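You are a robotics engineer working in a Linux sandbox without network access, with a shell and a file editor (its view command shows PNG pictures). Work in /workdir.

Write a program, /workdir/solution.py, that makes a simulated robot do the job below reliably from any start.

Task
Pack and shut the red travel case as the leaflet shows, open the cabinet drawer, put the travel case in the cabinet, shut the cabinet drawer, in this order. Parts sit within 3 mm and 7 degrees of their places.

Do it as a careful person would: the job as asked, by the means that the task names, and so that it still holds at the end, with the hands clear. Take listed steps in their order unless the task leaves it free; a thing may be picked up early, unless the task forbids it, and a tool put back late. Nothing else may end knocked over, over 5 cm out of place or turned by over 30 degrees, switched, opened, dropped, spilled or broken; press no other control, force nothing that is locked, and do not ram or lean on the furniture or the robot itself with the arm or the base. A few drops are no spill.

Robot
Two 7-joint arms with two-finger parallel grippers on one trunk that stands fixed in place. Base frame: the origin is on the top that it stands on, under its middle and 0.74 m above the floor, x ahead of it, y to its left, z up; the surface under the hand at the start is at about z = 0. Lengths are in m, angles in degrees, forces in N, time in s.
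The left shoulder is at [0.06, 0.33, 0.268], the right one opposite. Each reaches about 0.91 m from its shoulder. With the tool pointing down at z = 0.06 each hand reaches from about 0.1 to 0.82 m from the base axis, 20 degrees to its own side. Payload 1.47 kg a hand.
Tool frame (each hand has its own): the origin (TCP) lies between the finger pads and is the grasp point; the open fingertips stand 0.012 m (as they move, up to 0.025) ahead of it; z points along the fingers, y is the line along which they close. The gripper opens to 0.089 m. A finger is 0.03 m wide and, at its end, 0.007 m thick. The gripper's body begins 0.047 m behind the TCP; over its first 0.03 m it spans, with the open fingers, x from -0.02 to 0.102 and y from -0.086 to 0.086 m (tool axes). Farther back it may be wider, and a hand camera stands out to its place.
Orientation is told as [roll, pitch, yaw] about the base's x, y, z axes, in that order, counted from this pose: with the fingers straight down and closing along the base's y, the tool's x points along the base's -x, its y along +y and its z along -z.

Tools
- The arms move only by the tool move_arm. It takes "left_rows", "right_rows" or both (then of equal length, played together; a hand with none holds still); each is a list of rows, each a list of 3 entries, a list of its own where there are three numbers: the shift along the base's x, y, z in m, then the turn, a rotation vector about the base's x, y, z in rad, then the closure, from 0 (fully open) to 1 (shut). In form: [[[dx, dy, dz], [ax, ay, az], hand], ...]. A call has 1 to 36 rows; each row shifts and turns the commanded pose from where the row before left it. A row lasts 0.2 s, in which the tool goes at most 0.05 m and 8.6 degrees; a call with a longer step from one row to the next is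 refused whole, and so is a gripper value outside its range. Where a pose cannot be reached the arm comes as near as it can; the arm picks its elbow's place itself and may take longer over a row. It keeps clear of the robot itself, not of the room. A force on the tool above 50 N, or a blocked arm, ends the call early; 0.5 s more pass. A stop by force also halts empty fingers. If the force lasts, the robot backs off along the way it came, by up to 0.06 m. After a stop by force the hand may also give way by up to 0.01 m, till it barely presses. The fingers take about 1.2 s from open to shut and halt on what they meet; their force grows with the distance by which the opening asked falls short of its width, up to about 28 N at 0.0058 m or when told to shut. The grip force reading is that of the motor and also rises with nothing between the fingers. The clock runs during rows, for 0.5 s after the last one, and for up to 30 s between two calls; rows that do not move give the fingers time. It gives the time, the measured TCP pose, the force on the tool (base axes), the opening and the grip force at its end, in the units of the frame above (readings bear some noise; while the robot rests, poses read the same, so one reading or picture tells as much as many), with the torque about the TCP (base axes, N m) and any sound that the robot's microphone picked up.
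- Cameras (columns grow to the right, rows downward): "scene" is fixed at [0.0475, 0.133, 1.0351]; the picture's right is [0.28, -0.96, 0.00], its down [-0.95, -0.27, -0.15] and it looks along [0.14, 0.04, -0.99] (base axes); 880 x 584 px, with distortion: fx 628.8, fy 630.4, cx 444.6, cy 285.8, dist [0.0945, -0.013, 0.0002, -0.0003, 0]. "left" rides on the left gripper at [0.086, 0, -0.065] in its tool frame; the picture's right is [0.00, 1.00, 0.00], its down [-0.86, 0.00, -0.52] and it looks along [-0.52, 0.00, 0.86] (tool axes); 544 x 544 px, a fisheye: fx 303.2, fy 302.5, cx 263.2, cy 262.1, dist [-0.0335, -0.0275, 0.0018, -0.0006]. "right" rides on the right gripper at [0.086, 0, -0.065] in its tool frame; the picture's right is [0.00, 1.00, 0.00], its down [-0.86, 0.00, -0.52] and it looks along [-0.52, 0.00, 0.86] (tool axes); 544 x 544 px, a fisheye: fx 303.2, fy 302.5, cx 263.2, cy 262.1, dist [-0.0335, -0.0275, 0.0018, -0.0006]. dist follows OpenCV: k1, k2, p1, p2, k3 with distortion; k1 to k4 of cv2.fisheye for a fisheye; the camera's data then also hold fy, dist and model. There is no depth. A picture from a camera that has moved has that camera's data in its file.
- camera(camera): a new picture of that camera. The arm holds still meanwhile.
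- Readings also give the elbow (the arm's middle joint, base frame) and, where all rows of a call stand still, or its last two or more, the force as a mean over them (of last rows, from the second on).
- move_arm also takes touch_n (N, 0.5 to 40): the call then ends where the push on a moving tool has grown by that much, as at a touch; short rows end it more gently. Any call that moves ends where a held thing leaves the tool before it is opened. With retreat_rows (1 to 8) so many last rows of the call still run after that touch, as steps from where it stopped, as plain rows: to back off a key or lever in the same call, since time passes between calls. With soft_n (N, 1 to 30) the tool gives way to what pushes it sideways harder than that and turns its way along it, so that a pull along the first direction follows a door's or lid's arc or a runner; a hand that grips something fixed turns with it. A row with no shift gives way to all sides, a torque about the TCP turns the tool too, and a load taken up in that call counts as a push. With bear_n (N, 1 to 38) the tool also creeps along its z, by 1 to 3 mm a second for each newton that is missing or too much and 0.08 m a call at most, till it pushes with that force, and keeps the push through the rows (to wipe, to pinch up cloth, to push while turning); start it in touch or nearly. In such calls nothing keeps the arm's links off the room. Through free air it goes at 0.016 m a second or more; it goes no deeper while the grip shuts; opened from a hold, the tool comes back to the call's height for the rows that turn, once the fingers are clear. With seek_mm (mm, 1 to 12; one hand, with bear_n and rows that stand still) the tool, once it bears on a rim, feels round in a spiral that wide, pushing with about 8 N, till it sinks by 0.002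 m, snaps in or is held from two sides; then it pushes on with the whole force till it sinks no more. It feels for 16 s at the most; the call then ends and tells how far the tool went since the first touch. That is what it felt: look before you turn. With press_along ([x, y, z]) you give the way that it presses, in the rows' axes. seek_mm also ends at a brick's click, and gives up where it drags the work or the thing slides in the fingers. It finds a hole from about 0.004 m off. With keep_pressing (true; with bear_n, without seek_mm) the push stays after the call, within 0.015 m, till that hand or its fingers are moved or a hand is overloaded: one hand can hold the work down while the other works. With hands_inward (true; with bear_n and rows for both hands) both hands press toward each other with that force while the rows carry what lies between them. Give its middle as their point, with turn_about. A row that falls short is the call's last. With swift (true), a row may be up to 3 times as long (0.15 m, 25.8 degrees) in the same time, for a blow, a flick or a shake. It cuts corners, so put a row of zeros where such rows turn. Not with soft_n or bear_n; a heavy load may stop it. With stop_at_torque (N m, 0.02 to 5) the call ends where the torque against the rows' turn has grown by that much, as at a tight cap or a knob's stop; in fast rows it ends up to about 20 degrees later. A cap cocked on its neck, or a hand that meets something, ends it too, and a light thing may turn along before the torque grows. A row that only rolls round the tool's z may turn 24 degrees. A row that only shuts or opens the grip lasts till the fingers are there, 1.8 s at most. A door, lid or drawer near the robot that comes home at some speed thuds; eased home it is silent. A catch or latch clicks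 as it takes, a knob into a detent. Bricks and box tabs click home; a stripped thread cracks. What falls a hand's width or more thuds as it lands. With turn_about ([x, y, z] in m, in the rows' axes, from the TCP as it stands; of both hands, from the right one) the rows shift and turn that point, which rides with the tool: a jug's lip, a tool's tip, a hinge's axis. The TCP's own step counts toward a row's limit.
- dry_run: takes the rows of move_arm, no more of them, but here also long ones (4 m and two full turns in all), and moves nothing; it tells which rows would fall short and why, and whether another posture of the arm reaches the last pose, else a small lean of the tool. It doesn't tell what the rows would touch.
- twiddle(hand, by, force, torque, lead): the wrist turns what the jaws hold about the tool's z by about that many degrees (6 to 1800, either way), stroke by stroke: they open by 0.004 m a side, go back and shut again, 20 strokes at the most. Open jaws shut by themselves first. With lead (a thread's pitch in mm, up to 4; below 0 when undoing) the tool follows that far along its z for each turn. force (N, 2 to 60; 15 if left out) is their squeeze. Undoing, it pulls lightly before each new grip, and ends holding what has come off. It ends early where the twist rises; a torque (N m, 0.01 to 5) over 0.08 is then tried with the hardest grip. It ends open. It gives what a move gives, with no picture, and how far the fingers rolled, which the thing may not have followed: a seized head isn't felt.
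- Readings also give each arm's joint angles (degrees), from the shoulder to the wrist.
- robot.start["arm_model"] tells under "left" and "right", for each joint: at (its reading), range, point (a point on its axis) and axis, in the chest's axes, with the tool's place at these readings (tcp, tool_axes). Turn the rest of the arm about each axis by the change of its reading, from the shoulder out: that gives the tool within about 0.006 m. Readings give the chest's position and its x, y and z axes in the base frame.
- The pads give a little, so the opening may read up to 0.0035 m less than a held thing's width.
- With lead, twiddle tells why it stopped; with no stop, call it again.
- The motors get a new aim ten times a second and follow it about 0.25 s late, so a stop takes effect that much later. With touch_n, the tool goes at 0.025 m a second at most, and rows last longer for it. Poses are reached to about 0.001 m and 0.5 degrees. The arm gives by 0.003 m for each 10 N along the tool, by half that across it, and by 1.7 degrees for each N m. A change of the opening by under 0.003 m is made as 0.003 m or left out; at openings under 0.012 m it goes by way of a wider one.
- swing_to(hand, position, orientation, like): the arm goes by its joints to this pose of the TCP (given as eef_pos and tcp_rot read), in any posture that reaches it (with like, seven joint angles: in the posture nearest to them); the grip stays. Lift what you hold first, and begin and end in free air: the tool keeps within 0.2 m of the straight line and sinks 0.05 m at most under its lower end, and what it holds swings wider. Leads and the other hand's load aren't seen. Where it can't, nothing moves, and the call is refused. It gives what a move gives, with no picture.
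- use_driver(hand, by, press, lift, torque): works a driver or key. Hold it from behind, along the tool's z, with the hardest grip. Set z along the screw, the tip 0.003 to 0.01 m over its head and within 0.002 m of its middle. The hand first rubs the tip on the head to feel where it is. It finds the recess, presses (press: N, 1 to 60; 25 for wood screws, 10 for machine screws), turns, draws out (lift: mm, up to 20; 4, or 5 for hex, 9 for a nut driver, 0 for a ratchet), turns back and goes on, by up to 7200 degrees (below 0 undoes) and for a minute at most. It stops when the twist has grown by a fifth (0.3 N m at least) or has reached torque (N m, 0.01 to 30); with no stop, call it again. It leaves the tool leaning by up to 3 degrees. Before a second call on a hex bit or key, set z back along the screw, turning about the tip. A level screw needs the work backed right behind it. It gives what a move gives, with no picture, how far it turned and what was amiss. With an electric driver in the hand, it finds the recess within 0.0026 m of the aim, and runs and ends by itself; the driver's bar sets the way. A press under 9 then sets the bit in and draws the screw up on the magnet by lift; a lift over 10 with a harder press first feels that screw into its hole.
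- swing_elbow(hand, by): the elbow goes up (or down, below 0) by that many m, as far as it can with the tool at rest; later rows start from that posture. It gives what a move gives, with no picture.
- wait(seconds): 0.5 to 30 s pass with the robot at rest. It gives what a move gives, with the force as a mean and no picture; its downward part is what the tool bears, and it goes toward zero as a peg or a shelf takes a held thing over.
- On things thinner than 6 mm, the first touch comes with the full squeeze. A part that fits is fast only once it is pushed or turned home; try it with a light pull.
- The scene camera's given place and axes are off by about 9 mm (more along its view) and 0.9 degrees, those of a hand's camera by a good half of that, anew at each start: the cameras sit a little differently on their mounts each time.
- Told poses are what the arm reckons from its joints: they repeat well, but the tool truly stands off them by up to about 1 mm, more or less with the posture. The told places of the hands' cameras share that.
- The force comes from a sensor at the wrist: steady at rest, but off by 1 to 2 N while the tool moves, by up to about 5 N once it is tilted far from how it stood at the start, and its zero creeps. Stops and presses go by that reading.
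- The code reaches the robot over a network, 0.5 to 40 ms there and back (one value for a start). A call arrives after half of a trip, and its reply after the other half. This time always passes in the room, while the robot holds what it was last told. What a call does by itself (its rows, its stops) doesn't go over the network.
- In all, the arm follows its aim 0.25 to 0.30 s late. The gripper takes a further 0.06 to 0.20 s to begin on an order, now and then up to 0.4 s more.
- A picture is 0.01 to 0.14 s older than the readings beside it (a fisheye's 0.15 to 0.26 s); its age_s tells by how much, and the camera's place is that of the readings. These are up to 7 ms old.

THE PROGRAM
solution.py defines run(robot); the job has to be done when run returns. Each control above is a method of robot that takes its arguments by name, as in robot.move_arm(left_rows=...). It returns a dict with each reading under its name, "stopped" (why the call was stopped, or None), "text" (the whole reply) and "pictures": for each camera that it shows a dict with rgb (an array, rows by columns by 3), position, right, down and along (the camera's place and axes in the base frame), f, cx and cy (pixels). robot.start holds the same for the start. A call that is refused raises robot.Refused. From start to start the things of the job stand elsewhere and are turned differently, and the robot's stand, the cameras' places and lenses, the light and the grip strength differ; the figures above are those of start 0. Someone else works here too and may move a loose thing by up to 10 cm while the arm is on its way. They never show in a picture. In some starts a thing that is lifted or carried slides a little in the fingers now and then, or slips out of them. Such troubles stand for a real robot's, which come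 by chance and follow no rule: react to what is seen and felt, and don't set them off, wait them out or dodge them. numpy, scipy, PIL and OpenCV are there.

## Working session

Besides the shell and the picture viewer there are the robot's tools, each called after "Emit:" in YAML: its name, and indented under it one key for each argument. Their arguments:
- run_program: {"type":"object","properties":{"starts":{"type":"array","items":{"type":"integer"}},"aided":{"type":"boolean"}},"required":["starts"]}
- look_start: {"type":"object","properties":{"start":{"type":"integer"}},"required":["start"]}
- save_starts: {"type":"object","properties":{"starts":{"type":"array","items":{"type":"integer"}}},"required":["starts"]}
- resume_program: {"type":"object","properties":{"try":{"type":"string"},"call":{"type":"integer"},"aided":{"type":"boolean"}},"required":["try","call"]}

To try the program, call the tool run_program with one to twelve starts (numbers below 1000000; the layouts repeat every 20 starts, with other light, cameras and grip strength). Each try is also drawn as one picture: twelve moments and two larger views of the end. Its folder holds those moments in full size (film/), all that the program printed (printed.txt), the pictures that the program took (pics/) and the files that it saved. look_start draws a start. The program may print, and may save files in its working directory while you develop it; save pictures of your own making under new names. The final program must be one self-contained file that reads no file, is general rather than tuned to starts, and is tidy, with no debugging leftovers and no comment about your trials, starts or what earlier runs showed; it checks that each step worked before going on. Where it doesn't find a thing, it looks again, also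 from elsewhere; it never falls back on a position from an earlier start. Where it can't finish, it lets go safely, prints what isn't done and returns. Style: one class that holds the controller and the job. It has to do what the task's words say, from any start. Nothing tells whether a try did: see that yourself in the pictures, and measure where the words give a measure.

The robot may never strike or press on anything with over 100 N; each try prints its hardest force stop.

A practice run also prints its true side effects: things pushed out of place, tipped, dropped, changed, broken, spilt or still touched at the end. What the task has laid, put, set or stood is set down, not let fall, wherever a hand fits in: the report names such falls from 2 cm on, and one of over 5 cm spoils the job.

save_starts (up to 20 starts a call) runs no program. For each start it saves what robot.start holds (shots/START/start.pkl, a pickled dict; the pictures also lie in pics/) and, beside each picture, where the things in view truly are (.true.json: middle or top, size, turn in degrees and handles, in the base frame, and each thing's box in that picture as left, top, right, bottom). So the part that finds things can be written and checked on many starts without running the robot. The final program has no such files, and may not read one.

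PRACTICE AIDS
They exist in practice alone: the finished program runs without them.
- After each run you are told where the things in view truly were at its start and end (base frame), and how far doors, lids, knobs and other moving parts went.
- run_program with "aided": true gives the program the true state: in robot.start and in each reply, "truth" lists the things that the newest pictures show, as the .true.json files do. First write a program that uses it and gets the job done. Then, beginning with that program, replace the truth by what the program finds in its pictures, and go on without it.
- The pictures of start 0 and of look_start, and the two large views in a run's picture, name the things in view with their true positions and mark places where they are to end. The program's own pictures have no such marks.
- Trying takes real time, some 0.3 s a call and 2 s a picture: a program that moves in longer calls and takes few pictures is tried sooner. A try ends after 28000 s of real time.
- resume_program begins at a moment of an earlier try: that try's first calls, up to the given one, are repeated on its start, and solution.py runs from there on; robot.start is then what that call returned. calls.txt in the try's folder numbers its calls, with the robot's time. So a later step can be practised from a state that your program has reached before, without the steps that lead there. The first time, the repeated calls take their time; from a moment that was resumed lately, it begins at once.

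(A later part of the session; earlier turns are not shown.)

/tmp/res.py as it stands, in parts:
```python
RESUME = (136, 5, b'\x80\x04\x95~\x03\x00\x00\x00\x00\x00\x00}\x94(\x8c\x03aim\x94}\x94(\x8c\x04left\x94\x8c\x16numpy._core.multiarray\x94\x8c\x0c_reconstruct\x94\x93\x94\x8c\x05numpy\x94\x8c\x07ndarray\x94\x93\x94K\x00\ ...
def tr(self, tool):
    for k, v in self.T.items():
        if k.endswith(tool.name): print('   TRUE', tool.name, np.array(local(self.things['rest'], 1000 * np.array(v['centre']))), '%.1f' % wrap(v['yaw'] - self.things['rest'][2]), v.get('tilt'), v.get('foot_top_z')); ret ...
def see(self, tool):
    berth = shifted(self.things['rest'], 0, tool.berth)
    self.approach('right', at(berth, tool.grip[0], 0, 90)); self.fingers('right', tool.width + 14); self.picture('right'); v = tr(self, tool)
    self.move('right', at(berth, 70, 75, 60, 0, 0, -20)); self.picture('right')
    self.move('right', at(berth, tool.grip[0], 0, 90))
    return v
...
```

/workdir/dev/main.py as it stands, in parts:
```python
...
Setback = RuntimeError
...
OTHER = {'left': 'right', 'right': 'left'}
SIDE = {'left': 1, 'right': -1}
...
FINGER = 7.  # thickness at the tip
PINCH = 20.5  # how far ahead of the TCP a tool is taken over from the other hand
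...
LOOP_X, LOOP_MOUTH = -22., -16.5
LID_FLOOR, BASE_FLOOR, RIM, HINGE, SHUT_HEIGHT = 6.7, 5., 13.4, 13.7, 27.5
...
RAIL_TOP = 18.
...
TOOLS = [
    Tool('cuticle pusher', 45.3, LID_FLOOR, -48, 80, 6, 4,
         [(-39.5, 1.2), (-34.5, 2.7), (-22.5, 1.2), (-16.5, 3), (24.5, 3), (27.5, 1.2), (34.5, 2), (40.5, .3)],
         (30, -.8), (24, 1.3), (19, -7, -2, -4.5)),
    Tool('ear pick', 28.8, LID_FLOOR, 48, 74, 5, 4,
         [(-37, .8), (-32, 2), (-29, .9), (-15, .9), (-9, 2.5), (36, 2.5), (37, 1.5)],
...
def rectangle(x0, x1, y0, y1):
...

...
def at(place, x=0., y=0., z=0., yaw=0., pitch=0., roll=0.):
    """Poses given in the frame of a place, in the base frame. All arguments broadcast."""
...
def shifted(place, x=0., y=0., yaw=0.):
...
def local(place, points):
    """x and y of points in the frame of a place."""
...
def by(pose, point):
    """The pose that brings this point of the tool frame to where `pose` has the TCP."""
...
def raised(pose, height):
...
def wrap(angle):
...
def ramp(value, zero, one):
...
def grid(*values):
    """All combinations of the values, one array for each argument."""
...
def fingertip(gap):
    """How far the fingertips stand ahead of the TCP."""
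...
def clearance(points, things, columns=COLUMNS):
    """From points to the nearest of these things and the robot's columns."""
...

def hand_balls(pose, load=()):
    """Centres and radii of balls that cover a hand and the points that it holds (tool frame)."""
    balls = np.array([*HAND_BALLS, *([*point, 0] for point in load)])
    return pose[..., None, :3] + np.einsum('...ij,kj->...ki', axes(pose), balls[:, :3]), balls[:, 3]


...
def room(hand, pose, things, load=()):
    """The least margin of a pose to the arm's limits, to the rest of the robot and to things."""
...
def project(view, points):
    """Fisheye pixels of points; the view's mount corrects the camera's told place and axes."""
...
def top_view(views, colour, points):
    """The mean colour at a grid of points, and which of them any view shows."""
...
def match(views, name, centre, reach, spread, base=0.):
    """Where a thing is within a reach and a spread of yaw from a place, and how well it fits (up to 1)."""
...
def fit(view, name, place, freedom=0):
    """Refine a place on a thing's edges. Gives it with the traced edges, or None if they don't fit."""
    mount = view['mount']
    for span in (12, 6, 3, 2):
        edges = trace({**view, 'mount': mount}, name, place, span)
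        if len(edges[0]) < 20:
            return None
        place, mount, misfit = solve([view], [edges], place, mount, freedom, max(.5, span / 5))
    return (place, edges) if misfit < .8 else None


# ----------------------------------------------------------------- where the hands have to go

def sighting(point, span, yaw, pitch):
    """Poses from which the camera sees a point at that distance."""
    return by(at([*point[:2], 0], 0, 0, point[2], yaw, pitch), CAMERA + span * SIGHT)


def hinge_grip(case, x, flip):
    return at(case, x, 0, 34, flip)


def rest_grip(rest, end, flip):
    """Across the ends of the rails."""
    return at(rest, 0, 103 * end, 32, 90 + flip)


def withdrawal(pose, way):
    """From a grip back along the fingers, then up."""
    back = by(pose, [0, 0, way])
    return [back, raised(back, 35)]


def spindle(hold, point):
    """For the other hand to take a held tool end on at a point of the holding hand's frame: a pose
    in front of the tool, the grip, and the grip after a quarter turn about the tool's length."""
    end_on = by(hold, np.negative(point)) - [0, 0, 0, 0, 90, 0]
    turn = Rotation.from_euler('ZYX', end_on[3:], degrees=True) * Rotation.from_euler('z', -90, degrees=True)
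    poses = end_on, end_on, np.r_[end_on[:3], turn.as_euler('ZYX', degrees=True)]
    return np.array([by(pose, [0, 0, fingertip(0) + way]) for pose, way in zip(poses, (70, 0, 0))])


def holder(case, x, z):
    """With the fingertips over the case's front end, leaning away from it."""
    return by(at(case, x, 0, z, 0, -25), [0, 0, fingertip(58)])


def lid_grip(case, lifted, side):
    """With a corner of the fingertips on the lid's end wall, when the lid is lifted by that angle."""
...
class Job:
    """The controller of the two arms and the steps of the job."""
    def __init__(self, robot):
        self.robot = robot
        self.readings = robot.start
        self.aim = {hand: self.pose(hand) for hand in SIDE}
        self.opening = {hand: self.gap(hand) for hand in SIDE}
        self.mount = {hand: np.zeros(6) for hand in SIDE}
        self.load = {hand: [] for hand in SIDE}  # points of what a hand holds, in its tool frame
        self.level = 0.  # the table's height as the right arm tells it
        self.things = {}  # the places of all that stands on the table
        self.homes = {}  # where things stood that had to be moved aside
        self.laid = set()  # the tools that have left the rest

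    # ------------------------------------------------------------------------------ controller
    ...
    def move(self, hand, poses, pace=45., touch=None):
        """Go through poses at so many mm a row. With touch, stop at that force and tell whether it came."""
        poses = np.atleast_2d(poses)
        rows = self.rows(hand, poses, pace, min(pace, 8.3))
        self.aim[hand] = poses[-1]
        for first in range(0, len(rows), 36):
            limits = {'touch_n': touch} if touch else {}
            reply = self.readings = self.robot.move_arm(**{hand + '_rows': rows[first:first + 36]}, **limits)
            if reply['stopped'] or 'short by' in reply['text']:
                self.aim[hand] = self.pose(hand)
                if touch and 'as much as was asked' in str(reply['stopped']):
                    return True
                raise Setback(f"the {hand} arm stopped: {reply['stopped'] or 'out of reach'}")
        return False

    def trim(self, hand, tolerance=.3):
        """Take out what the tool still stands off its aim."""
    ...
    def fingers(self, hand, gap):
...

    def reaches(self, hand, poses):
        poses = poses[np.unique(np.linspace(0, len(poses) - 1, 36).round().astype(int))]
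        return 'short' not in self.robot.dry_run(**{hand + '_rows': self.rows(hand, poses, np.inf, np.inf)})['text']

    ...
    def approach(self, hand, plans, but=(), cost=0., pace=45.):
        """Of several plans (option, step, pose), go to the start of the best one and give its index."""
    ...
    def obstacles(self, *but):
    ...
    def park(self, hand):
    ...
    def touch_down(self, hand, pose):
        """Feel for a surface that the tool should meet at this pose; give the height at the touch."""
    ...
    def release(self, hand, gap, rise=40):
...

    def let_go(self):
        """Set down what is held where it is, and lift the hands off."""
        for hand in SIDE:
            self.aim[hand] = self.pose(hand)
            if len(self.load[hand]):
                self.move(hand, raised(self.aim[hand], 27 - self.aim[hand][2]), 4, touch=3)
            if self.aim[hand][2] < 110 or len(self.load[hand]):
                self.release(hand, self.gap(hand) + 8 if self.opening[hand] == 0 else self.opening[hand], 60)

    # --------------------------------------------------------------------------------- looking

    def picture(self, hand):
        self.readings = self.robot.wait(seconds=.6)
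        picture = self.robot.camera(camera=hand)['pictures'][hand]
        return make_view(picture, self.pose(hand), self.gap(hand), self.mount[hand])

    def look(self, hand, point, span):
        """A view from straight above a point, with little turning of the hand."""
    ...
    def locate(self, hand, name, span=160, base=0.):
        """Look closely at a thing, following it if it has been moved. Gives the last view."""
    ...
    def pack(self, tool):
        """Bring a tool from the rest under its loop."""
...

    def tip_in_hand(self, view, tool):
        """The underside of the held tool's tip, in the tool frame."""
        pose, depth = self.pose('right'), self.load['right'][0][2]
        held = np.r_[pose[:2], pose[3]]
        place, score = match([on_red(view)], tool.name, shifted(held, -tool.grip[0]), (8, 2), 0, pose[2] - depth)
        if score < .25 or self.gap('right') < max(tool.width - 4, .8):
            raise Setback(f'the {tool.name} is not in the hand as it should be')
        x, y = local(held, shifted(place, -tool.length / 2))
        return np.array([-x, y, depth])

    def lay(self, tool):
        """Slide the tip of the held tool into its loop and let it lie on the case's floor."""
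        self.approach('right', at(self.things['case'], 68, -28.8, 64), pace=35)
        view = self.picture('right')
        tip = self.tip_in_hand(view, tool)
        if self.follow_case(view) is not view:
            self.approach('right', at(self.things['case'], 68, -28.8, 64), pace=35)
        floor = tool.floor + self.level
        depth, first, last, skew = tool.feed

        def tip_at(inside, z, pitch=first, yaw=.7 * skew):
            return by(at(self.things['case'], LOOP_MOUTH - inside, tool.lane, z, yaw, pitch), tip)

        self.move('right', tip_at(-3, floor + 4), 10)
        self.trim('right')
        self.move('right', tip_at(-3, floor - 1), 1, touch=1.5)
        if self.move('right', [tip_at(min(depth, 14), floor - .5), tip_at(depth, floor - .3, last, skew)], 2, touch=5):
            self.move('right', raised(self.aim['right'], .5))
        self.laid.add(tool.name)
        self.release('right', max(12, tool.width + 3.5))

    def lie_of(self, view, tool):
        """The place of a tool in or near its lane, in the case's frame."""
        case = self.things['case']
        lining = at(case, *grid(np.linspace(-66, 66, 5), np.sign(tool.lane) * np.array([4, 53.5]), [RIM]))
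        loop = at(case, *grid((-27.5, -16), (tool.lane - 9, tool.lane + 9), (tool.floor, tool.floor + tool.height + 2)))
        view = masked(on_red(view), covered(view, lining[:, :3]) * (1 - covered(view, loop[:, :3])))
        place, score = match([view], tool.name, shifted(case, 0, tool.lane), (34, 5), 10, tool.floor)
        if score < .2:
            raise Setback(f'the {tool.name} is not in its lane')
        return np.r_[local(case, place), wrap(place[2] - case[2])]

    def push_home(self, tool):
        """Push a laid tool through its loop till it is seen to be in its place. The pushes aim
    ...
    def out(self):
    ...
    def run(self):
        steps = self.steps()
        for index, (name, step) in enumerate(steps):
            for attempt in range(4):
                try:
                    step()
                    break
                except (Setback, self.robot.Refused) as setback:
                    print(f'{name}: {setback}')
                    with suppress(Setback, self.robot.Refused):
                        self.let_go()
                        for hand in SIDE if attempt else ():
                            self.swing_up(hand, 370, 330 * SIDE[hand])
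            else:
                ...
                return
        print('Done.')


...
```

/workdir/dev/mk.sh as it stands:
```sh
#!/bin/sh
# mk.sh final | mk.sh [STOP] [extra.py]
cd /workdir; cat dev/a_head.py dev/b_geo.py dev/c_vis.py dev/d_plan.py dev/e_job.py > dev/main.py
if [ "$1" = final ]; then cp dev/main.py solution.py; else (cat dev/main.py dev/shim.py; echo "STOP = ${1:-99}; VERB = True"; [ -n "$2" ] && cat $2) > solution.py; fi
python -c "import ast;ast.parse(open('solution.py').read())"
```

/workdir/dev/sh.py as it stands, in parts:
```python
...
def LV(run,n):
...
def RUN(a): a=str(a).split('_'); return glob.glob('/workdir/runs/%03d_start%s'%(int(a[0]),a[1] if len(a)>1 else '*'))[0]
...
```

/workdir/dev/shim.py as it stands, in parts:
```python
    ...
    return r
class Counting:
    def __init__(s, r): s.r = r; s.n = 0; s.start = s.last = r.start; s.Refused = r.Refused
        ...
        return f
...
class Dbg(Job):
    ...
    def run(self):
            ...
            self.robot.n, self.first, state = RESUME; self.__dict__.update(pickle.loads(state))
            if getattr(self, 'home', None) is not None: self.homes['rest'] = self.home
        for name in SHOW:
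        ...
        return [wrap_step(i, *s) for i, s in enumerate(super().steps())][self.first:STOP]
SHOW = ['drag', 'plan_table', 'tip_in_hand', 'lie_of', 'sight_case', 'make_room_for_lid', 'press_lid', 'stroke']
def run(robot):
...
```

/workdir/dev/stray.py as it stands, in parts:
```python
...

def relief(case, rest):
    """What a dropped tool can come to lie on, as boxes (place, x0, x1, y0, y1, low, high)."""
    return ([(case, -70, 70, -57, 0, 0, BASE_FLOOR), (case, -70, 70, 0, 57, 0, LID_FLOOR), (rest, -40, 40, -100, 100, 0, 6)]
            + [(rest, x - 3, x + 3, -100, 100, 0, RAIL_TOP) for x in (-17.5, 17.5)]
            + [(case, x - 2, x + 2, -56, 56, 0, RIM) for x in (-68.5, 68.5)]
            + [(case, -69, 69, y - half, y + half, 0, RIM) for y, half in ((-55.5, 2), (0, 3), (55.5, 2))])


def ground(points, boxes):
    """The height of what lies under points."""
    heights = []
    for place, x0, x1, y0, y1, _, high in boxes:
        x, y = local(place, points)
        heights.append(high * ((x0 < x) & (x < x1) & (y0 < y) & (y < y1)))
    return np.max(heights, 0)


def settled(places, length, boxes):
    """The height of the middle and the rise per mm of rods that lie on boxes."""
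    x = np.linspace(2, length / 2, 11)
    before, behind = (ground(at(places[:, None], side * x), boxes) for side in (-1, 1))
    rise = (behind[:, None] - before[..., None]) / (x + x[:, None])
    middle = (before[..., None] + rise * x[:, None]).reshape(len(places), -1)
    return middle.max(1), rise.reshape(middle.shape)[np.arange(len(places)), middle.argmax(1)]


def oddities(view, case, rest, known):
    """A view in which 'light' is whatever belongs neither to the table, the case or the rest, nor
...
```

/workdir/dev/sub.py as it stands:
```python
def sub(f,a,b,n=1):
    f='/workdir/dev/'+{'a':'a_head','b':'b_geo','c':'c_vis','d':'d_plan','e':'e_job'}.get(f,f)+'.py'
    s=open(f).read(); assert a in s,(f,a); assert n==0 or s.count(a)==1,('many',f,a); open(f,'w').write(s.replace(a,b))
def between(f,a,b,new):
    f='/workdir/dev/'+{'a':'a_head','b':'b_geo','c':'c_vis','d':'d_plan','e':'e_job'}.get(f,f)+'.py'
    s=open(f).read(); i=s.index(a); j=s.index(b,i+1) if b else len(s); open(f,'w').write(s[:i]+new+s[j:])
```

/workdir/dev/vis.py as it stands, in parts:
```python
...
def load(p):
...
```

View /workdir/v/a.png

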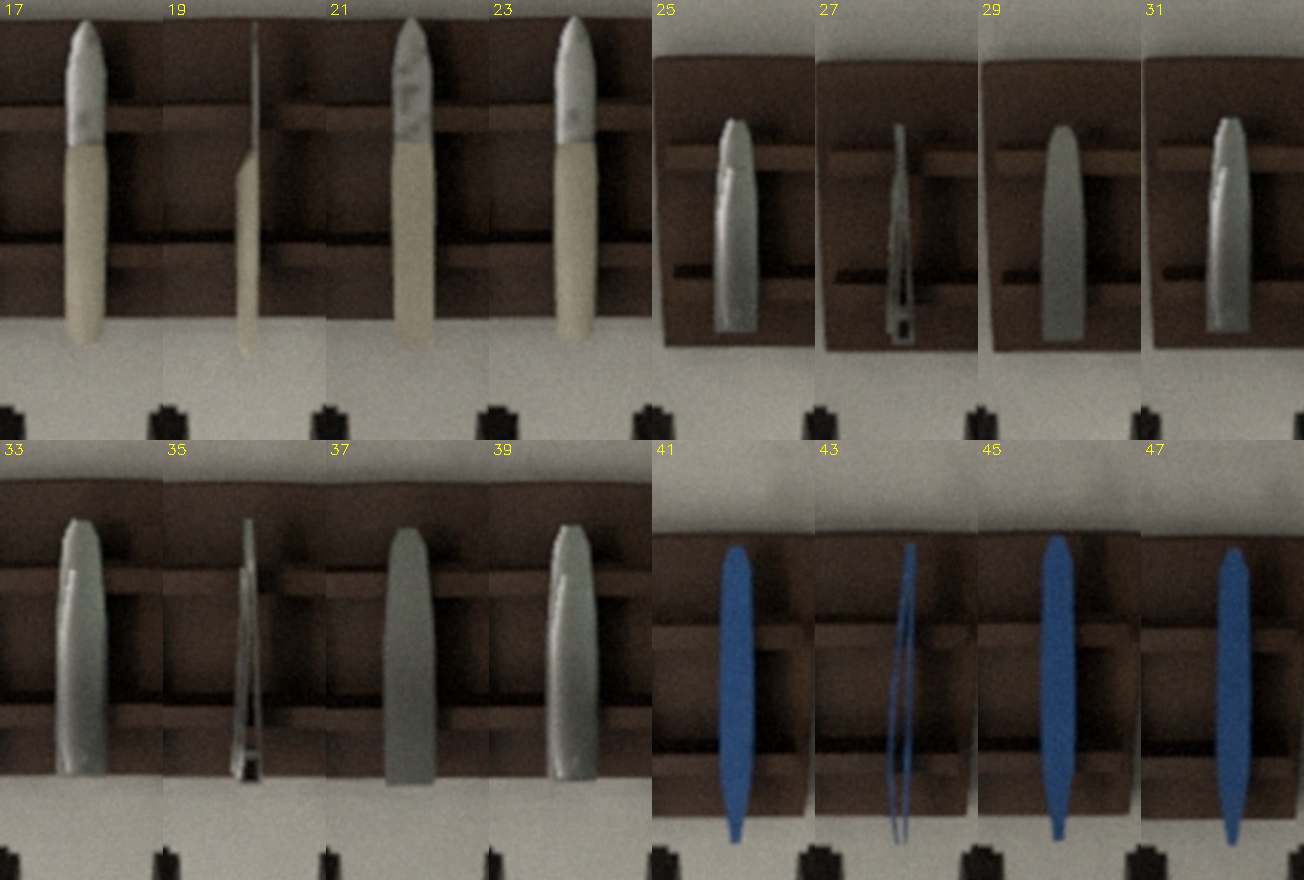

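```bash
cd /workdir; cat > dev/t10.py <<'EOF'
exec(open('/workdir/dev/sh.py').read().split("if __name__")[0])
def portrait(view, tool, places):
    x, y = grid(np.arange(-tool.length / 2 - 2, tool.length / 2 + 6, .5), np.linspace(-.6, .6, 5))
    points = at(np.asarray(places)[..., None, :], x, y * np.interp(x, *np.array(tool.profile).T), RAIL_TOP + 2)[..., :3]
    pixels = project(view, points).T[::-1]
    return np.log(map_coordinates(view['green'], pixels, order=1)).T
for run,tools in ((62,TOOLS[:2]),(63,TOOLS)):
    for i,tool in enumerate(tools):
        vs=[LV(RUN(run),8*i+1+2*k) for k in range(4)]; berth=shifted(vs[0]['things']['rest'],0,tool.berth)
        ms=[match([v],tool.name,berth,(8,8),10,RAIL_TOP) for v in vs]
        rv=[match([v],tool.name,berth+[0,0,180],(8,8),10,RAIL_TOP)[1] for v in vs]
        ref=portrait(vs[0],tool,ms[0][0]); out=[]
        for v,(p,s),r in zip(vs,ms,rv):
            d=portrait(v,tool,shifted(p,*grid(np.arange(-3,3.1,.25),np.arange(-.8,.81,.2),np.arange(-1,1.1,.5))))-ref
            out.append('%.2f/%.2f rms %.3f mad %.3f'%(s,r,np.sqrt((d**2).mean(1)).min(),abs(d).mean(1).min()))
        print(run,tool.name[:8].ljust(8),' | '.join(out))
EOF
python dev/t10.py; python dev/t7.py; for r in runs/04[1-7]_* runs/055_*; do awk '/^== [0-9]+ pack/{n=$5} /closed right/{if(n!=""){for(i=1;i<=NF;i++)if($i=="gap")printf "%s:%s ",substr(n,1,4),$(i+1); n=""}}' $r/log.txt; echo; done | sort | uniq -c
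```

```text
62 cuticle  0.69/0.60 rms 0.000 mad 0.000 | 0.36/0.41 rms 0.463 mad 0.315 | 0.69/0.60 rms 0.331 mad 0.247 | 0.66/0.54 rms 0.045 mad 0.033
62 ear pick 0.65/0.31 rms 0.000 mad 0.000 | 0.34/0.20 rms 0.434 mad 0.348 | 0.53/0.24 rms 0.447 mad 0.353 | 0.67/0.40 rms 0.093 mad 0.069
63 cuticle  0.65/0.57 rms 0.000 mad 0.000 | 0.39/0.42 rms 0.405 mad 0.300 | 0.66/0.58 rms 0.295 mad 0.223 | 0.63/0.57 rms 0.082 mad 0.042
63 ear pick 0.61/0.39 rms 0.000 mad 0.000 | 0.40/0.27 rms 0.455 mad 0.393 | 0.50/0.25 rms 0.392 mad 0.337 | 0.61/0.40 rms 0.076 mad 0.060
63 nail fil 0.74/0.65 rms 0.000 mad 0.000 | 0.04/-0.03 rms 0.557 mad 0.364 | 0.73/0.63 rms 0.149 mad 0.100 | 0.72/0.64 rms 0.024 mad 0.016
63 fingerna 0.77/0.52 rms 0.000 mad 0.000 | -0.37/-0.45 rms 0.782 mad 0.691 | 0.67/0.44 rms 0.284 mad 0.203 | 0.73/0.55 rms 0.050 mad 0.034
63 toenail  0.66/0.51 rms 0.000 mad 0.000 | -0.33/-0.42 rms 0.804 mad 0.652 | 0.69/0.56 rms 0.266 mad 0.207 | 0.68/0.58 rms 0.042 mad 0.032
63 tweezers 0.72/0.67 rms 0.000 mad 0.000 | -0.05/-0.02 rms 0.538 mad 0.453 | 0.74/0.69 rms 0.076 mad 0.055 | 0.76/0.70 rms 0.050 mad 0.042
52 cuticle pusher score 0.31 (without 0.00) err [ 0.1 -0.2 -0.3  2.4] slope -11 tilt 169 2.4s
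52 ear pick score 0.38 (without 0.03) err [  5.6   0.7 178.8   0.9] slope -15 tilt 15 2.3s
52 nail file score 0.26 (without 0.11) err [-4.6  1.   1.5 -2.4] slope 8 tilt 11 2.3s
52 fingernail clipper score 0.63 (without 0.12) err [ 2.1 -0.7 -0.4  0.5] slope 0 tilt 0 2.3s
52 toenail clipper score 0.44 (without 0.00) err [ 2.4  1.7  3.3 -2.2] slope 6 tilt 85 2.4s
52 tweezers score 0.49 (without 0.05) err [  5.1   2.4 178.2  -0.5] slope 0 tilt 0 2.3s
53 cuticle pusher score 0.33 (without 0.20) err [-1.2  1.4  0.9  0. ] slope 0 tilt 180 2.5s
53 ear pick score 0.62 (without 0.08) err [2.3 0.1 0.  0. ] slope 0 tilt 0 2.7s
53 nail file score 0.23 (without 0.07) err [  4.8   0.2 178.7   0. ] slope 0 tilt 180 2.9s
53 fingernail clipper score 0.00 (without 0.00) err [ 70.4 145.6  70.8   8.5] slope 0 tilt 174 3.1s
54 cuticle pusher score 0.53 (without 0.00) err [2.4 0.5 0.4 0. ] slope 0 tilt 0 2.9s
54 ear pick score 0.51 (without 0.03) err [ 1.3 -0.1  0.4  0. ] slope 0 tilt 0 3.2s
54 nail file score 0.26 (without 0.04) err [ 0.7 -2.9 -0.4 -0.2] slope -11 tilt 12 2.9s
54 fingernail clipper score 0.37 (without 0.01) err [1.5 0.  1.  0.5] slope 0 tilt 0 3.0s
54 toenail clipper score 0.61 (without 0.01) err [ 2.2 -0.  -0.6  2.5] slope 0 tilt 175 3.0s
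54 tweezers score 0.45 (without 0.00) err [ 0.5  1.4 -0.3 -1.8] slope 5 tilt 12 3.0s
      6 
      1 cuti:5.9 ear:4.7 nail:9.3 fing:9.9 toen:12.1 twee:7.7 
      1 cuti:5.9 ear:4.8 nail:9.2 fing:10.0 toen:11.8 twee:7.8 
      1 cuti:5.9 ear:4.8 nail:9.2 fing:9.9 toen:12.1 twee:7.7 
      1 cuti:5.9 ear:5.1 nail:9.4 fing:10.1 toen:12.1 twee:7.4 
      1 cuti:5.9 ear:5.2 ear:0.0 
      1 cuti:5.9 ear:5.3 nail:9.2 fing:10.1 toen:12.0 twee:7.6 
      2 cuti:6.0 ear:4.8 nail:9.2 fing:10.0 toen:12.0 twee:7.6 
      1 cuti:6.0 ear:5.2 nail:9.2 fing:10.0 toen:12.0 twee:7.6 
      1 cuti:6.0 ear:5.2 nail:9.2 fing:9.9 toen:12.0 twee:7.6 
      1 cuti:6.1 cuti:0.0 ear:5.3 nail:9.2 fing:10.1 toen:12.0 twee:7.6 
      1 cuti:6.1 ear:4.7 nail:9.4 fing:10.1 toen:11.9 twee:7.6 
      1 cuti:6.1 ear:4.8 nail:9.1 fing:9.9 toen:12.0 twee:7.7 
      1 cuti:6.1 ear:5.1 
      1 cuti:6.1 ear:5.2 nail:9.3 fing:9.9 fing:9.9 toen:11.9 
      1 cuti:6.1 ear:5.2 nail:9.3 fing:9.9 toen:11.9 twee:7.5 
      1 cuti:6.1 ear:5.3 
```

```bash
cd /workdir; awk '/^RESUME = \(/{f=1;next} f' runs/054_start2/solution.py | tail -n +12 | cut -c1-240; sed -i "s/return np.log(map_coordinates(view\['green'\], pixels, order=1)).T/return np.concatenate([map_coordinates(image, pixels, order=1).T for image in (np.log(view['green']), view['blue'])], -1)/; s/np.sqrt((d\*\*2).mean(1))/np.sqrt(2*(d**2).mean(1))/" dev/t10.py; python dev/t10.py; cat > dev/t11.py <<'EOF'
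exec(open('/workdir/dev/sh.py').read().split("if __name__")[0])
res={t.name:[] for t in TOOLS}
for run in sorted(glob.glob('runs/04[1-7]_*')+glob.glob('runs/055_*')):
    if not os.path.exists(run+'/marks.txt'): continue
    for m in map(eval,open(run+'/marks.txt')):
        if m[1] in res and m[3]==18 and m[4]>.35:
            v=LV(run,m[0]); p=np.array(m[2]); res[m[1]].append((m[4],m[4]-match([v],m[1],p+[0,0,180],(8,8),10,RAIL_TOP)[1]))
for k,v in res.items(): v=np.array(v); print(k,len(v),'score',np.sort(v[:,0])[:4],'margin',np.sort(v[:,1])[:4])
EOF
python dev/t11.py
```

```text
def pack(self, tool):
    i = TOOLS.index(tool)
    p = drop(self, tool, *SHARES[i])
    self.locate('right', 'rest', 230); self.locate('right', 'case'); self.fingers('right', 0)
    p = shifted(p[[0, 1, 3]], -30)
    for a in (0, 120, 240):
        self.look('right', [*shifted(p + [0, 0, a], 45)[:2], 0], 190)
    tr(self, tool)
Dbg.pack = pack
SHARES=[(.3,),(.6,0,0,(40,-120,64,30)),(.45,),(.7,0,0,(140,-60,64,50)),(1,0,0,(50,-25,64,20)),(.1,)]
62 cuticle  0.69/0.60 rms 0.000 mad 0.000 | 0.36/0.41 rms 0.465 mad 0.158 | 0.69/0.60 rms 0.330 mad 0.123 | 0.66/0.54 rms 0.046 mad 0.017
62 ear pick 0.65/0.31 rms 0.000 mad 0.000 | 0.34/0.20 rms 0.433 mad 0.173 | 0.53/0.24 rms 0.443 mad 0.175 | 0.67/0.40 rms 0.094 mad 0.035
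63 cuticle  0.65/0.57 rms 0.000 mad 0.000 | 0.39/0.42 rms 0.407 mad 0.150 | 0.66/0.58 rms 0.294 mad 0.111 | 0.63/0.57 rms 0.082 mad 0.021
63 ear pick 0.61/0.39 rms 0.000 mad 0.000 | 0.40/0.27 rms 0.455 mad 0.196 | 0.50/0.25 rms 0.391 mad 0.168 | 0.61/0.40 rms 0.077 mad 0.030
63 nail fil 0.74/0.65 rms 0.000 mad 0.000 | 0.04/-0.03 rms 0.563 mad 0.184 | 0.73/0.63 rms 0.149 mad 0.050 | 0.72/0.64 rms 0.024 mad 0.008
63 fingerna 0.77/0.52 rms 0.000 mad 0.000 | -0.37/-0.45 rms 0.789 mad 0.348 | 0.67/0.44 rms 0.283 mad 0.101 | 0.73/0.55 rms 0.049 mad 0.017
63 toenail  0.66/0.51 rms 0.000 mad 0.000 | -0.33/-0.42 rms 0.808 mad 0.328 | 0.69/0.56 rms 0.266 mad 0.103 | 0.68/0.58 rms 0.042 mad 0.016
63 tweezers 0.72/0.67 rms 0.000 mad 0.000 | -0.05/-0.02 rms 0.817 mad 0.452 | 0.74/0.69 rms 0.137 mad 0.041 | 0.76/0.70 rms 0.058 mad 0.024
cuticle pusher 17 score [0.53 0.55 0.6  0.65] margin [0.06 0.07 0.07 0.07]
ear pick 17 score [0.49 0.51 0.55 0.56] margin [0.21 0.23 0.23 0.23]
nail file 14 score [0.64 0.69 0.72 0.72] margin [0.05 0.06 0.07 0.07]
fingernail clipper 15 score [0.63 0.68 0.68 0.69] margin [0.16 0.2  0.21 0.21]
toenail clipper 14 score [0.55 0.58 0.6  0.61] margin [0.1  0.1  0.11 0.12]
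tweezers 13 score [0.6  0.68 0.74 0.74] margin [0.   0.03 0.04 0.04]
```

```bash
cd /workdir; cat > /tmp/ed.py <<'EOF'
exec(open('dev/sub.py').read())
# ---- geometry
sub('b', '''def hand_balls(pose, load=()):''', '''def relief(case, rest):
    """What a dropped tool can come to lie on, as boxes (place, x0, x1, y0, y1, low, high)."""
    return ([(case, -70, 70, -57, 0, 0, BASE_FLOOR), (case, -70, 70, 0, 57, 0, LID_FLOOR)]
            + [(case, x - 2, x + 2, -56, 56, 0, RIM) for x in (-68.5, 68.5)]
            + [(case, -69, 69, y - half, y + half, 0, RIM) for y, half in ((-55.5, 2), (0, 3), (55.5, 2))]
            + [(rest, -40, 40, -100, 100, 0, 6)] + [(rest, x - 3, x + 3, -100, 100, 0, RAIL_TOP) for x in (-17.5, 17.5)])


def ground(points, boxes):
    """The height of what lies under points."""
    heights = []
    for place, x0, x1, y0, y1, _, high in boxes:
        x, y = local(place, points)
        heights.append(high * ((x0 < x) & (x < x1) & (y0 < y) & (y < y1)))
    return np.max(heights, 0)


def settled(places, length, boxes):
    """The height of the middle and the rise per mm of rods that lie on boxes."""
    x = np.linspace(2, length / 2, 11)
    before, behind = (ground(at(places[:, None], side * x), boxes) for side in (-1, 1))
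    rise = (behind[:, None] - before[..., None]) / (x + x[:, None])
    middle = (before[..., None] + rise * x[:, None]).reshape(len(places), -1)
    return middle.max(1), rise.reshape(middle.shape)[np.arange(len(places)), middle.argmax(1)]


def hand_balls(pose, load=()):''')
# ---- vision
sub('c', '''    return (place, edges) if misfit < .8 else None
''', '''    return (place, edges) if misfit < .8 else None


def portrait(view, tool, places):
    """Shades on a tool that lies on the rest, and just beyond its ends."""
    x, y = grid(np.arange(-tool.length / 2 - 2, tool.length / 2 + 6, .5), np.linspace(-.6, .6, 5))
    points = at(places[..., None, :], x, y * np.interp(x, *np.array(tool.profile).T), RAIL_TOP + 2)
    pixels = project(view, points[..., :3]).T[::-1]
    return np.stack([map_coordinates(image, pixels, order=1).T for image in (np.log(view['green']), view['blue'])], -1)


def unlikeness(view, tool, place, first):
    """How much a tool differs from its first portrait, at the best small shift from a place."""
    places = shifted(place, *grid(np.arange(-3, 3.1, .25), np.arange(-.8, .9, .2), np.arange(-1, 1.1, .5)))
    return np.sqrt(((portrait(view, tool, places) - first) ** 2).sum(-1).mean(-1)).min()


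def hidden(view, place, x0, x1, y0, y1, low, high):
    """The pixels that a box covers."""
    corners, mask = rectangle(x0, x1, y0, y1), 0 * view['seen']
    x, y = np.linspace(corners, np.roll(corners, -1, 0), 12).T.reshape(2, -1)
    for z in np.linspace(low, high, 4):
        cv2.fillPoly(mask, [np.int32(project(view, at(place, x, y, z)[:, :3]).round())], 1)
    return mask


def oddities(view, case, rest, known):
    """A view in which 'light' is whatever belongs neither to the table, the case or the rest, nor
    to the known boxes. On the bare table, steel shows only by its edges."""
    board, inner = (hidden(view, rest, -x, x, -60 - x, 60 + x, 0, 6) for x in (43, 37))
    shell = hidden(view, case, -72, 72, -60, 60, 0, RIM)
    lining = sum(hidden(view, case, -65, 65, 5.5 * side, 52 * side, RIM, RIM) for side in (1, -1))
    free = view['seen'] * (1 - np.max([hidden(view, *box) for box in known], 0))
    table = free * (1 - board) * (1 - shell)
    image = np.log(view['rgb'] + 8.)
    detail = abs(cv2.GaussianBlur(image, (0, 0), 1.2) - cv2.GaussianBlur(image, (0, 0), 2.5)).max(2)
    grain = np.median(detail[table > 0])
    edges = np.float32(cv2.erode(table, np.ones((5, 5))) * ramp(detail, 2 * grain + .002, 3 * grain + .01))
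    disc = partial(cv2.getStructuringElement, cv2.MORPH_ELLIPSE)
    light = table * cv2.erode(cv2.dilate(edges, disc((15, 15))), disc((21, 21)))
    light += inner * np.maximum(view['brass'], view['light'] * (1 - view['brown'])) + lining * (1 - view['red'])
    return {**view, 'seen': free * np.minimum(table + inner + lining, 1), 'light': light}


def find_stray(views, tool, centre, reach, boxes, things):
    """The best fit of a tool to the oddities round a place, as (x, y, yaw, z, rise), and its score."""
    across, heights = np.arange(-reach - 45, reach + 46), np.arange(2, 33, 2)
    points = np.stack(np.meshgrid(centre[0] + across, centre[1] + across, heights, indexing='ij'), -1)
    evidence = 0
    for view in views:
        odd, seen = top_view([view], 'light', points.reshape(len(across), -1, 3))
        evidence += (odd - .3 * seen).reshape(points.shape[:3]) / len(views)
    evidence[clearance(points[..., 0, :], things) < 30] = -1
    x = np.linspace(-.47, .47, 16) * tool.length
    half, ends = np.interp(x, *np.array(tool.profile).T), tool.length / 2 + np.array([4, 8])
    inside = np.r_[x, x], np.r_[half, -half] / 2
    outside = np.r_[x, x, ends, ends, -ends, -ends], np.r_[half + 3, -half - 3, np.zeros(8)]

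    def evidence_at(lies, x, y):
        samples = at(lies[:, None], x / np.hypot(1, lies[:, 4:]), y, lies[:, 3:4] + x * lies[:, 4:] + tool.height / 2)
        return map_coordinates(evidence, ((samples[..., :3] - points[0, 0, 0]) / [1, 1, 2]).T, order=1, mode='nearest')

    chance = np.random.default_rng(0)
    odds = np.maximum(evidence.ravel(), 1e-3) ** 2
    places = np.c_[chance.choice(points.reshape(-1, 3), 20000, p=odds / odds.sum())[:, :2],
                   centre[2] + chance.uniform(-90, 90, 20000)]
    for spread in np.geomspace(4, .4, 7):
        lies = np.c_[places, *settled(places, tool.length, boxes)]
        scores = evidence_at(lies, *inside).mean(0) - evidence_at(lies, *outside).clip(0).mean(0)
        best = places[np.argsort(-scores)[:100]]
        places = np.vstack([best, best.repeat(30, 0) + chance.normal(0, spread, (3000, 3))])
    return lies[scores.argmax()], scores.max()
''')
# ---- grips
sub('d', '''def spindle(hold, point):''', '''def stray_grips(tool, lie, boxes):
    """Grips across a tool that lies anywhere, as (pose, x on the tool, flip, gap, how far above the
    tool's underside the fingertips have to stay for what lies beside it)."""
    for x, flip, gap in product(np.linspace(-.2, .4, 7) * tool.length, (0, 180), tool.width + np.array([14, 7])):
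        along, across = grid(x + np.linspace(-16, 16, 17), np.linspace(-1, 1, 17) * (gap / 2 + FINGER + 1))
        above = max((ground(at(lie, along, across), boxes) - lie[3] - along * lie[4]).max(), -1.5)
        pitch = np.degrees(np.arctan(lie[4])) * (1 if flip else -1)
        yield by(at(lie, x, 0, lie[3] + x * lie[4] + above, flip, pitch), [0, 0, fingertip(gap)]), x, flip, gap, above


def spindle(hold, point):''')
# ---- controller
sub('e', """        self.laid = set()  # the tools that have left the rest
""", """        self.laid = set()  # the tools that lie in their lanes
        self.portraits = {}  # how the tools first looked on the rest
        self.lost = []  # places at which something left a hand
""")
sub('e', """                    return True
                raise Setback(f"the {hand} arm stopped""", """                    return True
                if 'left the tool' in str(reply['stopped']):
                    self.lose(hand)
                raise Setback(f"the {hand} arm stopped""")
between('e', '    def let_go(', '    # --------------------------------------------------------------------------------- looking', '''    def lose(self, hand):
        self.load[hand] = []
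        self.lost.append(by(self.aim[hand], [-30, 0, -20])[[0, 1, 3]])

    def let_go(self):
        """Draw the hands back, an empty one first, and set down what is held where it is."""
        for hand in sorted(SIDE, key=lambda hand: len(self.load[hand])):
            self.aim[hand] = self.pose(hand)
            if len(self.load[hand]):
                self.move(hand, raised(self.aim[hand], 27 - self.aim[hand][2]), 4, touch=3)
                self.lose(hand)
            if self.aim[hand][2] < 200:
                self.fingers(hand, self.opening[hand] or self.gap(hand) + 8)
                self.move(hand, withdrawal(self.aim[hand], 45), 12)

''')
between('e', '    def pack(self, tool):', '    def tip_in_hand(', '''    def pack(self, tool):
        """Bring a tool from the rest under its loop."""
        self.park('left')
        if tool.name not in self.laid:
            self.pick(tool)
            try:
                self.lay(tool)
            finally:
                if len(self.load['right']) and tool.name not in self.laid:
                    self.put_on_rest(tool, tool.grip[0])
        self.push_home(tool)
        self.lost.clear()

    def pick(self, tool):
        """Take a tool from its berth. One that fell is first brought back there and turned as it had lain."""
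        before = 0
        for _ in range(7):
            place, unlike = self.inspect(tool)
            if place is None or abs(wrap(place[2] - self.things['rest'][2])) > 90:
                if not self.retrieve(tool, self.find(tool) if place is None else np.r_[place, RAIL_TOP, 0]):
                    continue
                place = shifted(self.things['rest'], 0, tool.berth)
                self.move('right', at(place, tool.grip[0], 0, 90))
            self.lift(tool, place)
            if self.edgewise(tool):
                self.turn_over(tool, 1)
            elif unlike > max(.11, .8 * before):
                self.turn_over(tool, 2)
                before = unlike
            else:
                return
            self.put_on_rest(tool, tool.grip[0])
        raise Setback(f'the {tool.name} does not lie as it should')

    def inspect(self, tool):
        """The place of a tool if it lies flat in its berth, either way round, and how unlike it looks
        to when it was first seen there."""
        for again in (False, True):
            if again:
                self.locate('right', 'rest', 230)
            berth = shifted(self.things['rest'], 0, tool.berth)
            self.approach('right', at(berth, tool.grip[0], 0, 90))
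            self.fingers('right', tool.width + 14)
            view = self.picture('right')
            (ahead, score), (behind, rival) = (match([view], tool.name, berth + [0, 0, turn], (10, 8), 10, RAIL_TOP)
                                               for turn in (0, 180))
            if score > .43 and tool.name not in self.portraits and score > rival - .04:
                self.portraits[tool.name] = portrait(view, tool, ahead)
            if max(score, rival) > .43:
                if tool.name not in self.portraits:
                    return behind, 0
                return min(((place, unlikeness(view, tool, place, self.portraits[tool.name])) for place in (ahead, behind)),
                           key=lambda entry: entry[1])
        return None, 0

    def lift(self, tool, place):
        """Feel for the rails beside a tool in its berth, and take it by its rear end."""
        (grip_x, grip_z), gap = tool.grip, tool.width + 14
        self.fingers('right', gap)
        pose = at(place, 28, 0, RAIL_TOP + fingertip(gap))
        self.move('right', raised(pose, 12), 15)
        rail = self.touch_down('right', pose)
        self.move('right', [raised(self.aim['right'], 1), at(place, grip_x, 0, rail + max(grip_z, 1)),
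                            at(place, grip_x, 0, rail + grip_z)], 8)
        self.pinch(tool, grip_x, self.pose('right')[2] - rail + fingertip(gap))

    def pinch(self, tool, x, depth):
        """Close on a tool whose underside is that far ahead of the TCP, and raise it."""
        if not .5 < self.fingers('right', 0) < tool.width + 2.5:
            raise Setback(f'the grip missed the {tool.name}')
        self.load['right'] = [[x + side * tool.length / 2, 0, depth] for side in (1, -1)]
        self.move('right', raised(self.aim['right'], 20), 6)

    def edgewise(self, tool):
        return self.gap('right') < (tool.width + tool.height) / 2

    def surroundings(self, tool):
        """The loops and the other tools, as boxes."""
        case, boxes = self.things['case'], []
        for other in TOOLS:
            packed = other.name in self.laid
            place = shifted(case, LOOP_X, other.lane) if packed else shifted(self.things['rest'], -1, other.berth)
            x, y, low = other.length / 2 + 3, other.width / 2 + 2.5, other.floor if packed else RAIL_TOP
            boxes += [(place, -x, x, -y, y, low, low + other.height)] * (other is not tool)
        return boxes + [(case, -28, -15.5, -54, 54, 5, 11)]

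    def find(self, tool):
        """Look for a stray tool: where something left a hand, round its berth and round the case."""
        self.locate('right', 'case')
        self.fingers('right', 0)
        case, rest, known = self.things['case'], self.things['rest'], self.surroundings(tool)

        def seek(centre, span, reach):
            views = [oddities(self.look('right', [*shifted(centre + [0, 0, turn], span / 4)[:2], 0], span), case, rest, known)
                     for turn in (0, 120, 240)]
            return find_stray(views, tool, centre, reach, relief(case, rest) + known, self.obstacles('case', 'rest'))

        finds = []
        for centre in [*self.lost[-1:], shifted(rest, 0, tool.berth), case, shifted(rest, -90), shifted(rest, 110)]:
            with suppress(Setback):
                finds.append(seek(centre, 190, 100))
                if finds[-1][1] > .3:
                    break
        lie, score = max(finds, key=lambda entry: entry[1], default=(None, 0))
        if score < .1:
            raise Setback(f'the {tool.name} is not to be seen')
        return seek(lie[:3], 140, 10)[0]

    def retrieve(self, tool, lie):
        """Lay a stray tool in its berth, and tell whether it lies on its edge."""
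        boxes = relief(self.things['case'], self.things['rest']) + self.surroundings(tool)
        poses, x, flip, gap, above = map(np.array, zip(*stray_grips(tool, lie, boxes)))
        poses = raised(poses, self.level)
        berths = at(self.things['rest'], x, tool.berth, 45, flip)
        cost = 5 * above + abs(x - 5) / 4 - gap / 2 - np.minimum(room('right', berths, self.obstacles('rest')), 15)
        index = self.approach('right', np.stack([raised(poses, 25), poses], 1), ['case', 'rest'], cost)
        self.fingers('right', gap[index])
        self.trim('right')
        self.move('right', raised(poses[index], -1.5), 1.5, touch=2)
        self.lost.append(lie[:3])
        self.pinch(tool, x[index] * (-1 if flip[index] else 1),
                   fingertip(gap[index]) + above[index] + self.pose('right')[2] - poses[index, 2])
        edgewise = self.edgewise(tool)
        self.put_on_rest(tool, x[index], flip[index])
        return edgewise

    def turn_over(self, tool, quarters):
        """Turn the held tool about its length: the left hand takes it end on and spins it between
        the right hand's open fingers, a quarter turn at a time."""
        ends = np.array(self.load['right'])
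        point = max(tool.grip[0] - 6, 21), 0, ends[0, 2] - (tool.width if self.edgewise(tool) else tool.height) / 2
        holds = grid(range(240, 361, 40), range(-160, 41, 40), (120, 170), (-75, -90, -105), [45], [0]).T
        takes = np.array([spindle(hold, point) for hold in holds])
        margins = np.minimum(room('left', takes, self.things).min(1), room('right', holds, self.things))
        index = self.approach('right', holds[:, None], cost=holds[:, 2] / 5 - np.minimum(margins, 55), pace=30)
        before, take, spun = takes[index]
        self.fingers('left', 24)
        self.approach('left', takes[index])
        self.move('left', take, 10)
        self.trim('left')
        ends[:, 2] = PINCH + tool.height / 2
        for _ in range(quarters):
            self.take_over('left', ends)
            self.move('left', spun)
            self.move('right', by(holds[index], [0, 0, PINCH - point[2]]))
            self.take_over('right', ends)
            self.move('left', take)
        self.move('left', before, 15)
        self.park('left')

    def take_over(self, hand, load):
        if self.fingers(hand, 0) < .5:
            raise Setback(f'the {hand} hand missed the tool')
        self.load = {hand: load, OTHER[hand]: []}
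        self.fingers(OTHER[hand], 24)

    def put_on_rest(self, tool, x, flip=0):
        """Lay the tool that is held at that x in its berth."""
        pose = at(self.things['rest'], x, tool.berth, RAIL_TOP + self.level + self.load['right'][0][2], flip)
        self.approach('right', [raised(pose, 20), pose], ['rest'], pace=30)
        self.move('right', raised(pose, -1), 3, touch=2)
        self.release('right', self.gap('right') + 12)

''')
sub('e', """        if self.move('right', [tip_at(min(depth, 14), floor - .5), tip_at(depth, floor - .3, last, skew)], 2, touch=5):
            self.move('right', raised(self.aim['right'], .5))
        self.laid.add(tool.name)
""", """        self.laid.add(tool.name)
        if self.move('right', [tip_at(min(depth, 14), floor - .5), tip_at(depth, floor - .3, last, skew)], 2, touch=5):
            self.move('right', raised(self.aim['right'], .5))
""")
sub('e', """        if score < .2:
            raise Setback(f'the {tool.name} is not in its lane')""", """        if score < .2:
            self.laid.remove(tool.name)
            raise Setback(f'the {tool.name} is not in its lane')""")
sub('e', """            for attempt in range(4):""", """            for attempt in range(6):""")
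sub('e', "for hand in SIDE if attempt else ():", "for hand in SIDE if attempt % 2 else ():")
sub('shim', "SHOW = ['drag',", "SHOW = ['inspect', 'find', 'retrieve', 'drag',")
sub('shim', """            if getattr(self, 'home', None)""", """            self.lost = []
            if getattr(self, 'home', None)""")
sub('shim', """class Counting:""", """_stray = find_stray
def find_stray(views, tool, centre, reach, *a):
    r = _stray(views, tool, centre, reach, *a); print('    stray', reach, r[0], '%.2f' % r[1]); return r
class Counting:""")
sub('shim', """    def reaches(self, hand, poses):""", """    def tr(self, tool):
        for k, v in self.T.items():
            if k.endswith(tool.name): print('   TRUE', tool.name, 1000 * np.array(v['centre']), v['yaw'], 'tilt', v.get('tilt'))
    def inspect(self, tool):
        r = super().inspect(tool); self.tr(tool); print('   unlike %.3f' % r[1]); return r
    def find(self, tool):
        r = super().find(tool); self.tr(tool); return r
    def reaches(self, hand, poses):""")
EOF
python /tmp/ed.py
cat > dev/extra.py <<'EOF'
_lay = Job.lay
def lay(self, tool):
    i = TOOLS.index(tool)
    if i in DROPS:
        share, roll, pitch, goal = DROPS.pop(i)
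        goal = at(self.things['case'], *(goal or (68, -28.8, 64)))
        a = self.aim['right'].copy(); goal[3] = a[3] + wrap(goal[3] - a[3]); goal[4:] = pitch, roll
        goal = a + share * (goal - a); goal[4:] = pitch, roll
        self.move('right', goal, 35); self.fingers('right', 30); self.lose('right'); self.fingers('right', 0)
        raise Setback('TEST drop')
    if PUT: _lay(self, tool)
    else: self.put_on_rest(tool, tool.grip[0]); self.inspect(tool)
Dbg.lay = lay
PUT = False
if not PUT: Dbg.push_home = lambda self, tool: None
DROPS = {0: (.55, 0, 0, None), 1: (.55, 0, 0, None), 2: (.55, 0, 0, None), 3: (.6, 0, 0, None), 4: (.6, 0, 0, None), 5: (.6, 0, 0, None)}
EOF
python dev/rs.py 47_8 5 11
```

```text
047_start8 136
```

Emit:
resume_program:
  try: "047_start8"
  call: 136
  aided: true

```text
start 8: the program ran to its end; ended at 1136 s after 798 calls; force stops 0; side effects: none; picture: runs/064_start8/film.png
truly, at the start (base frame, m): travel case middle [0.304, -0.028, 0.007], turned -74.0 degrees; knurled cuticle pusher middle [0.235, -0.201, 0.02], turned -83.0 degrees; brass ear pick middle [0.33, -0.189, 0.02], turned -83.0 degrees; pocket nail file middle [0.266, -0.197, 0.02], turned -83.0 degrees; fingernail clipper middle [0.203, -0.205, 0.021], turned -83.0 degrees; slant tweezers middle [0.362, -0.185, 0.021], turned -83.0 degrees; toenail clipper middle [0.298, -0.193, 0.022], turned -83.0 degrees; cabinet drawer middle [0.401, 0.362, 0.034], slid to 0.0 (shut 0.0, open 0.135); manicure leaflet middle [0.534, -0.071, 0.133], turned -81.0 degrees; one drawer cabinet middle [0.429, 0.356, 0.046], turned -102.0 degrees; travel case lid middle [0.36, -0.012, 0.004], turned to 180.0 degrees (shut 0.0, open 180.0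); knurled cuticle pusher elastic middle [0.37, 0.013, 0.009], slid to -0.0 (shut 0.0, open 0.004); brass ear pick elastic middle [0.354, 0.009, 0.009], slid to -0.0 (shut 0.0, open 0.004); pocket nail file elastic middle [0.338, 0.004, 0.009], slid to -0.0 (shut 0.0, open 0.004); fingernail clipper elastic middle [0.315, -0.002, 0.007], slid to -0.0 (shut 0.0, open 0.004); slant tweezers elastic middle [0.299, -0.006, 0.007], slid to -0.0 (shut 0.0, open 0.004)
truly, at the end (base frame, m): travel case middle [0.247, 0.058, 0.007], turned -131.0 degrees; knurled cuticle pusher middle [0.294, -0.204, 0.009], turned -97.0 degrees; brass ear pick middle [0.369, -0.169, 0.02], turned -102.0 degrees; pocket nail file middle [0.284, -0.187, 0.012], turned -112.0 degrees; fingernail clipper middle [0.242, -0.141, 0.021], turned -102.0 degrees; slant tweezers middle [0.399, -0.175, 0.021], turned -102.0 degrees; toenail clipper middle [0.336, -0.162, 0.022], turned -102.0 degrees; cabinet drawer middle [0.401, 0.362, 0.034], slid to 0.0 (shut 0.0, open 0.135); one drawer cabinet middle [0.429, 0.356, 0.046], turned -102.0 degrees; tool rest middle [0.321, -0.158, 0.009], turned -102.0 degrees; manicure leaflet middle [0.534, -0.071, 0.133], turned -81.0 degrees; toenail clipper elastic middle [0.25, 0.085, 0.008], slid to -0.0 (shut 0.0, open 0.004); slant tweezers elastic middle [0.262, 0.074, 0.007], slid to -0.0 (shut 0.0, open 0.004); fingernail clipper elastic middle [0.274, 0.063, 0.007], slid to -0.0 (shut 0.0, open 0.004); pocket nail file elastic middle [0.293, 0.047, 0.009], slid to -0.0 (shut 0.0, open 0.004); brass ear pick elastic middle [0.305, 0.037, 0.009], slid to -0.0 (shut 0.0, open 0.004)
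truly, parts that move: cabinet drawer slides from 0 (shut) to 135 (open) mm: 0 at the start, 0 to 0 on the way, 0 at the end; travel case lid turns from 0 (shut) to 180 (open) degrees: 180 at the start, 180 to 180 on the way, 180 at the end; knurled cuticle pusher elastic slides from 0 (shut) to 4 (open) mm: -0 at the start, -0 to -0 on the way, -0 at the end; brass ear pick elastic slides from 0 (shut) to 4 (open) mm: -0 at the start, -0 to -0 on the way, -0 at the end; pocket nail file elastic slides from 0 (shut) to 4 (open) mm: -0 at the start, -0 to -0 on the way, -0 at the end; fingernail clipper elastic slides from 0 (shut) to 4 (open) mm: -0 at the start, -0 to -0 on the way, -0 at the end; slant tweezers elastic slides from 0 (shut) to 4 (open) mm: -0 at the start, -0 to -0 on the way, -0 at the end; toenail clipper elastic slides from 0 (shut) to 4 (open) mm: -0 at the start, -0 to -0 on the way, -0 at the end
pack the cuticle pusher: TEST drop
pack the ear pick: TEST drop
pack the nail file: TEST drop
pack the nail file: the right arm finds no way there
pack the nail file: the right arm finds no way there
pack the nail file: the right arm finds no way there
pack the nail file: the grip missed the nail file
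pack the nail file: the right arm finds no way there
Not done: pack the nail file, pack the fingernail clipper, pack the toenail clipper, pack the tweezers
```

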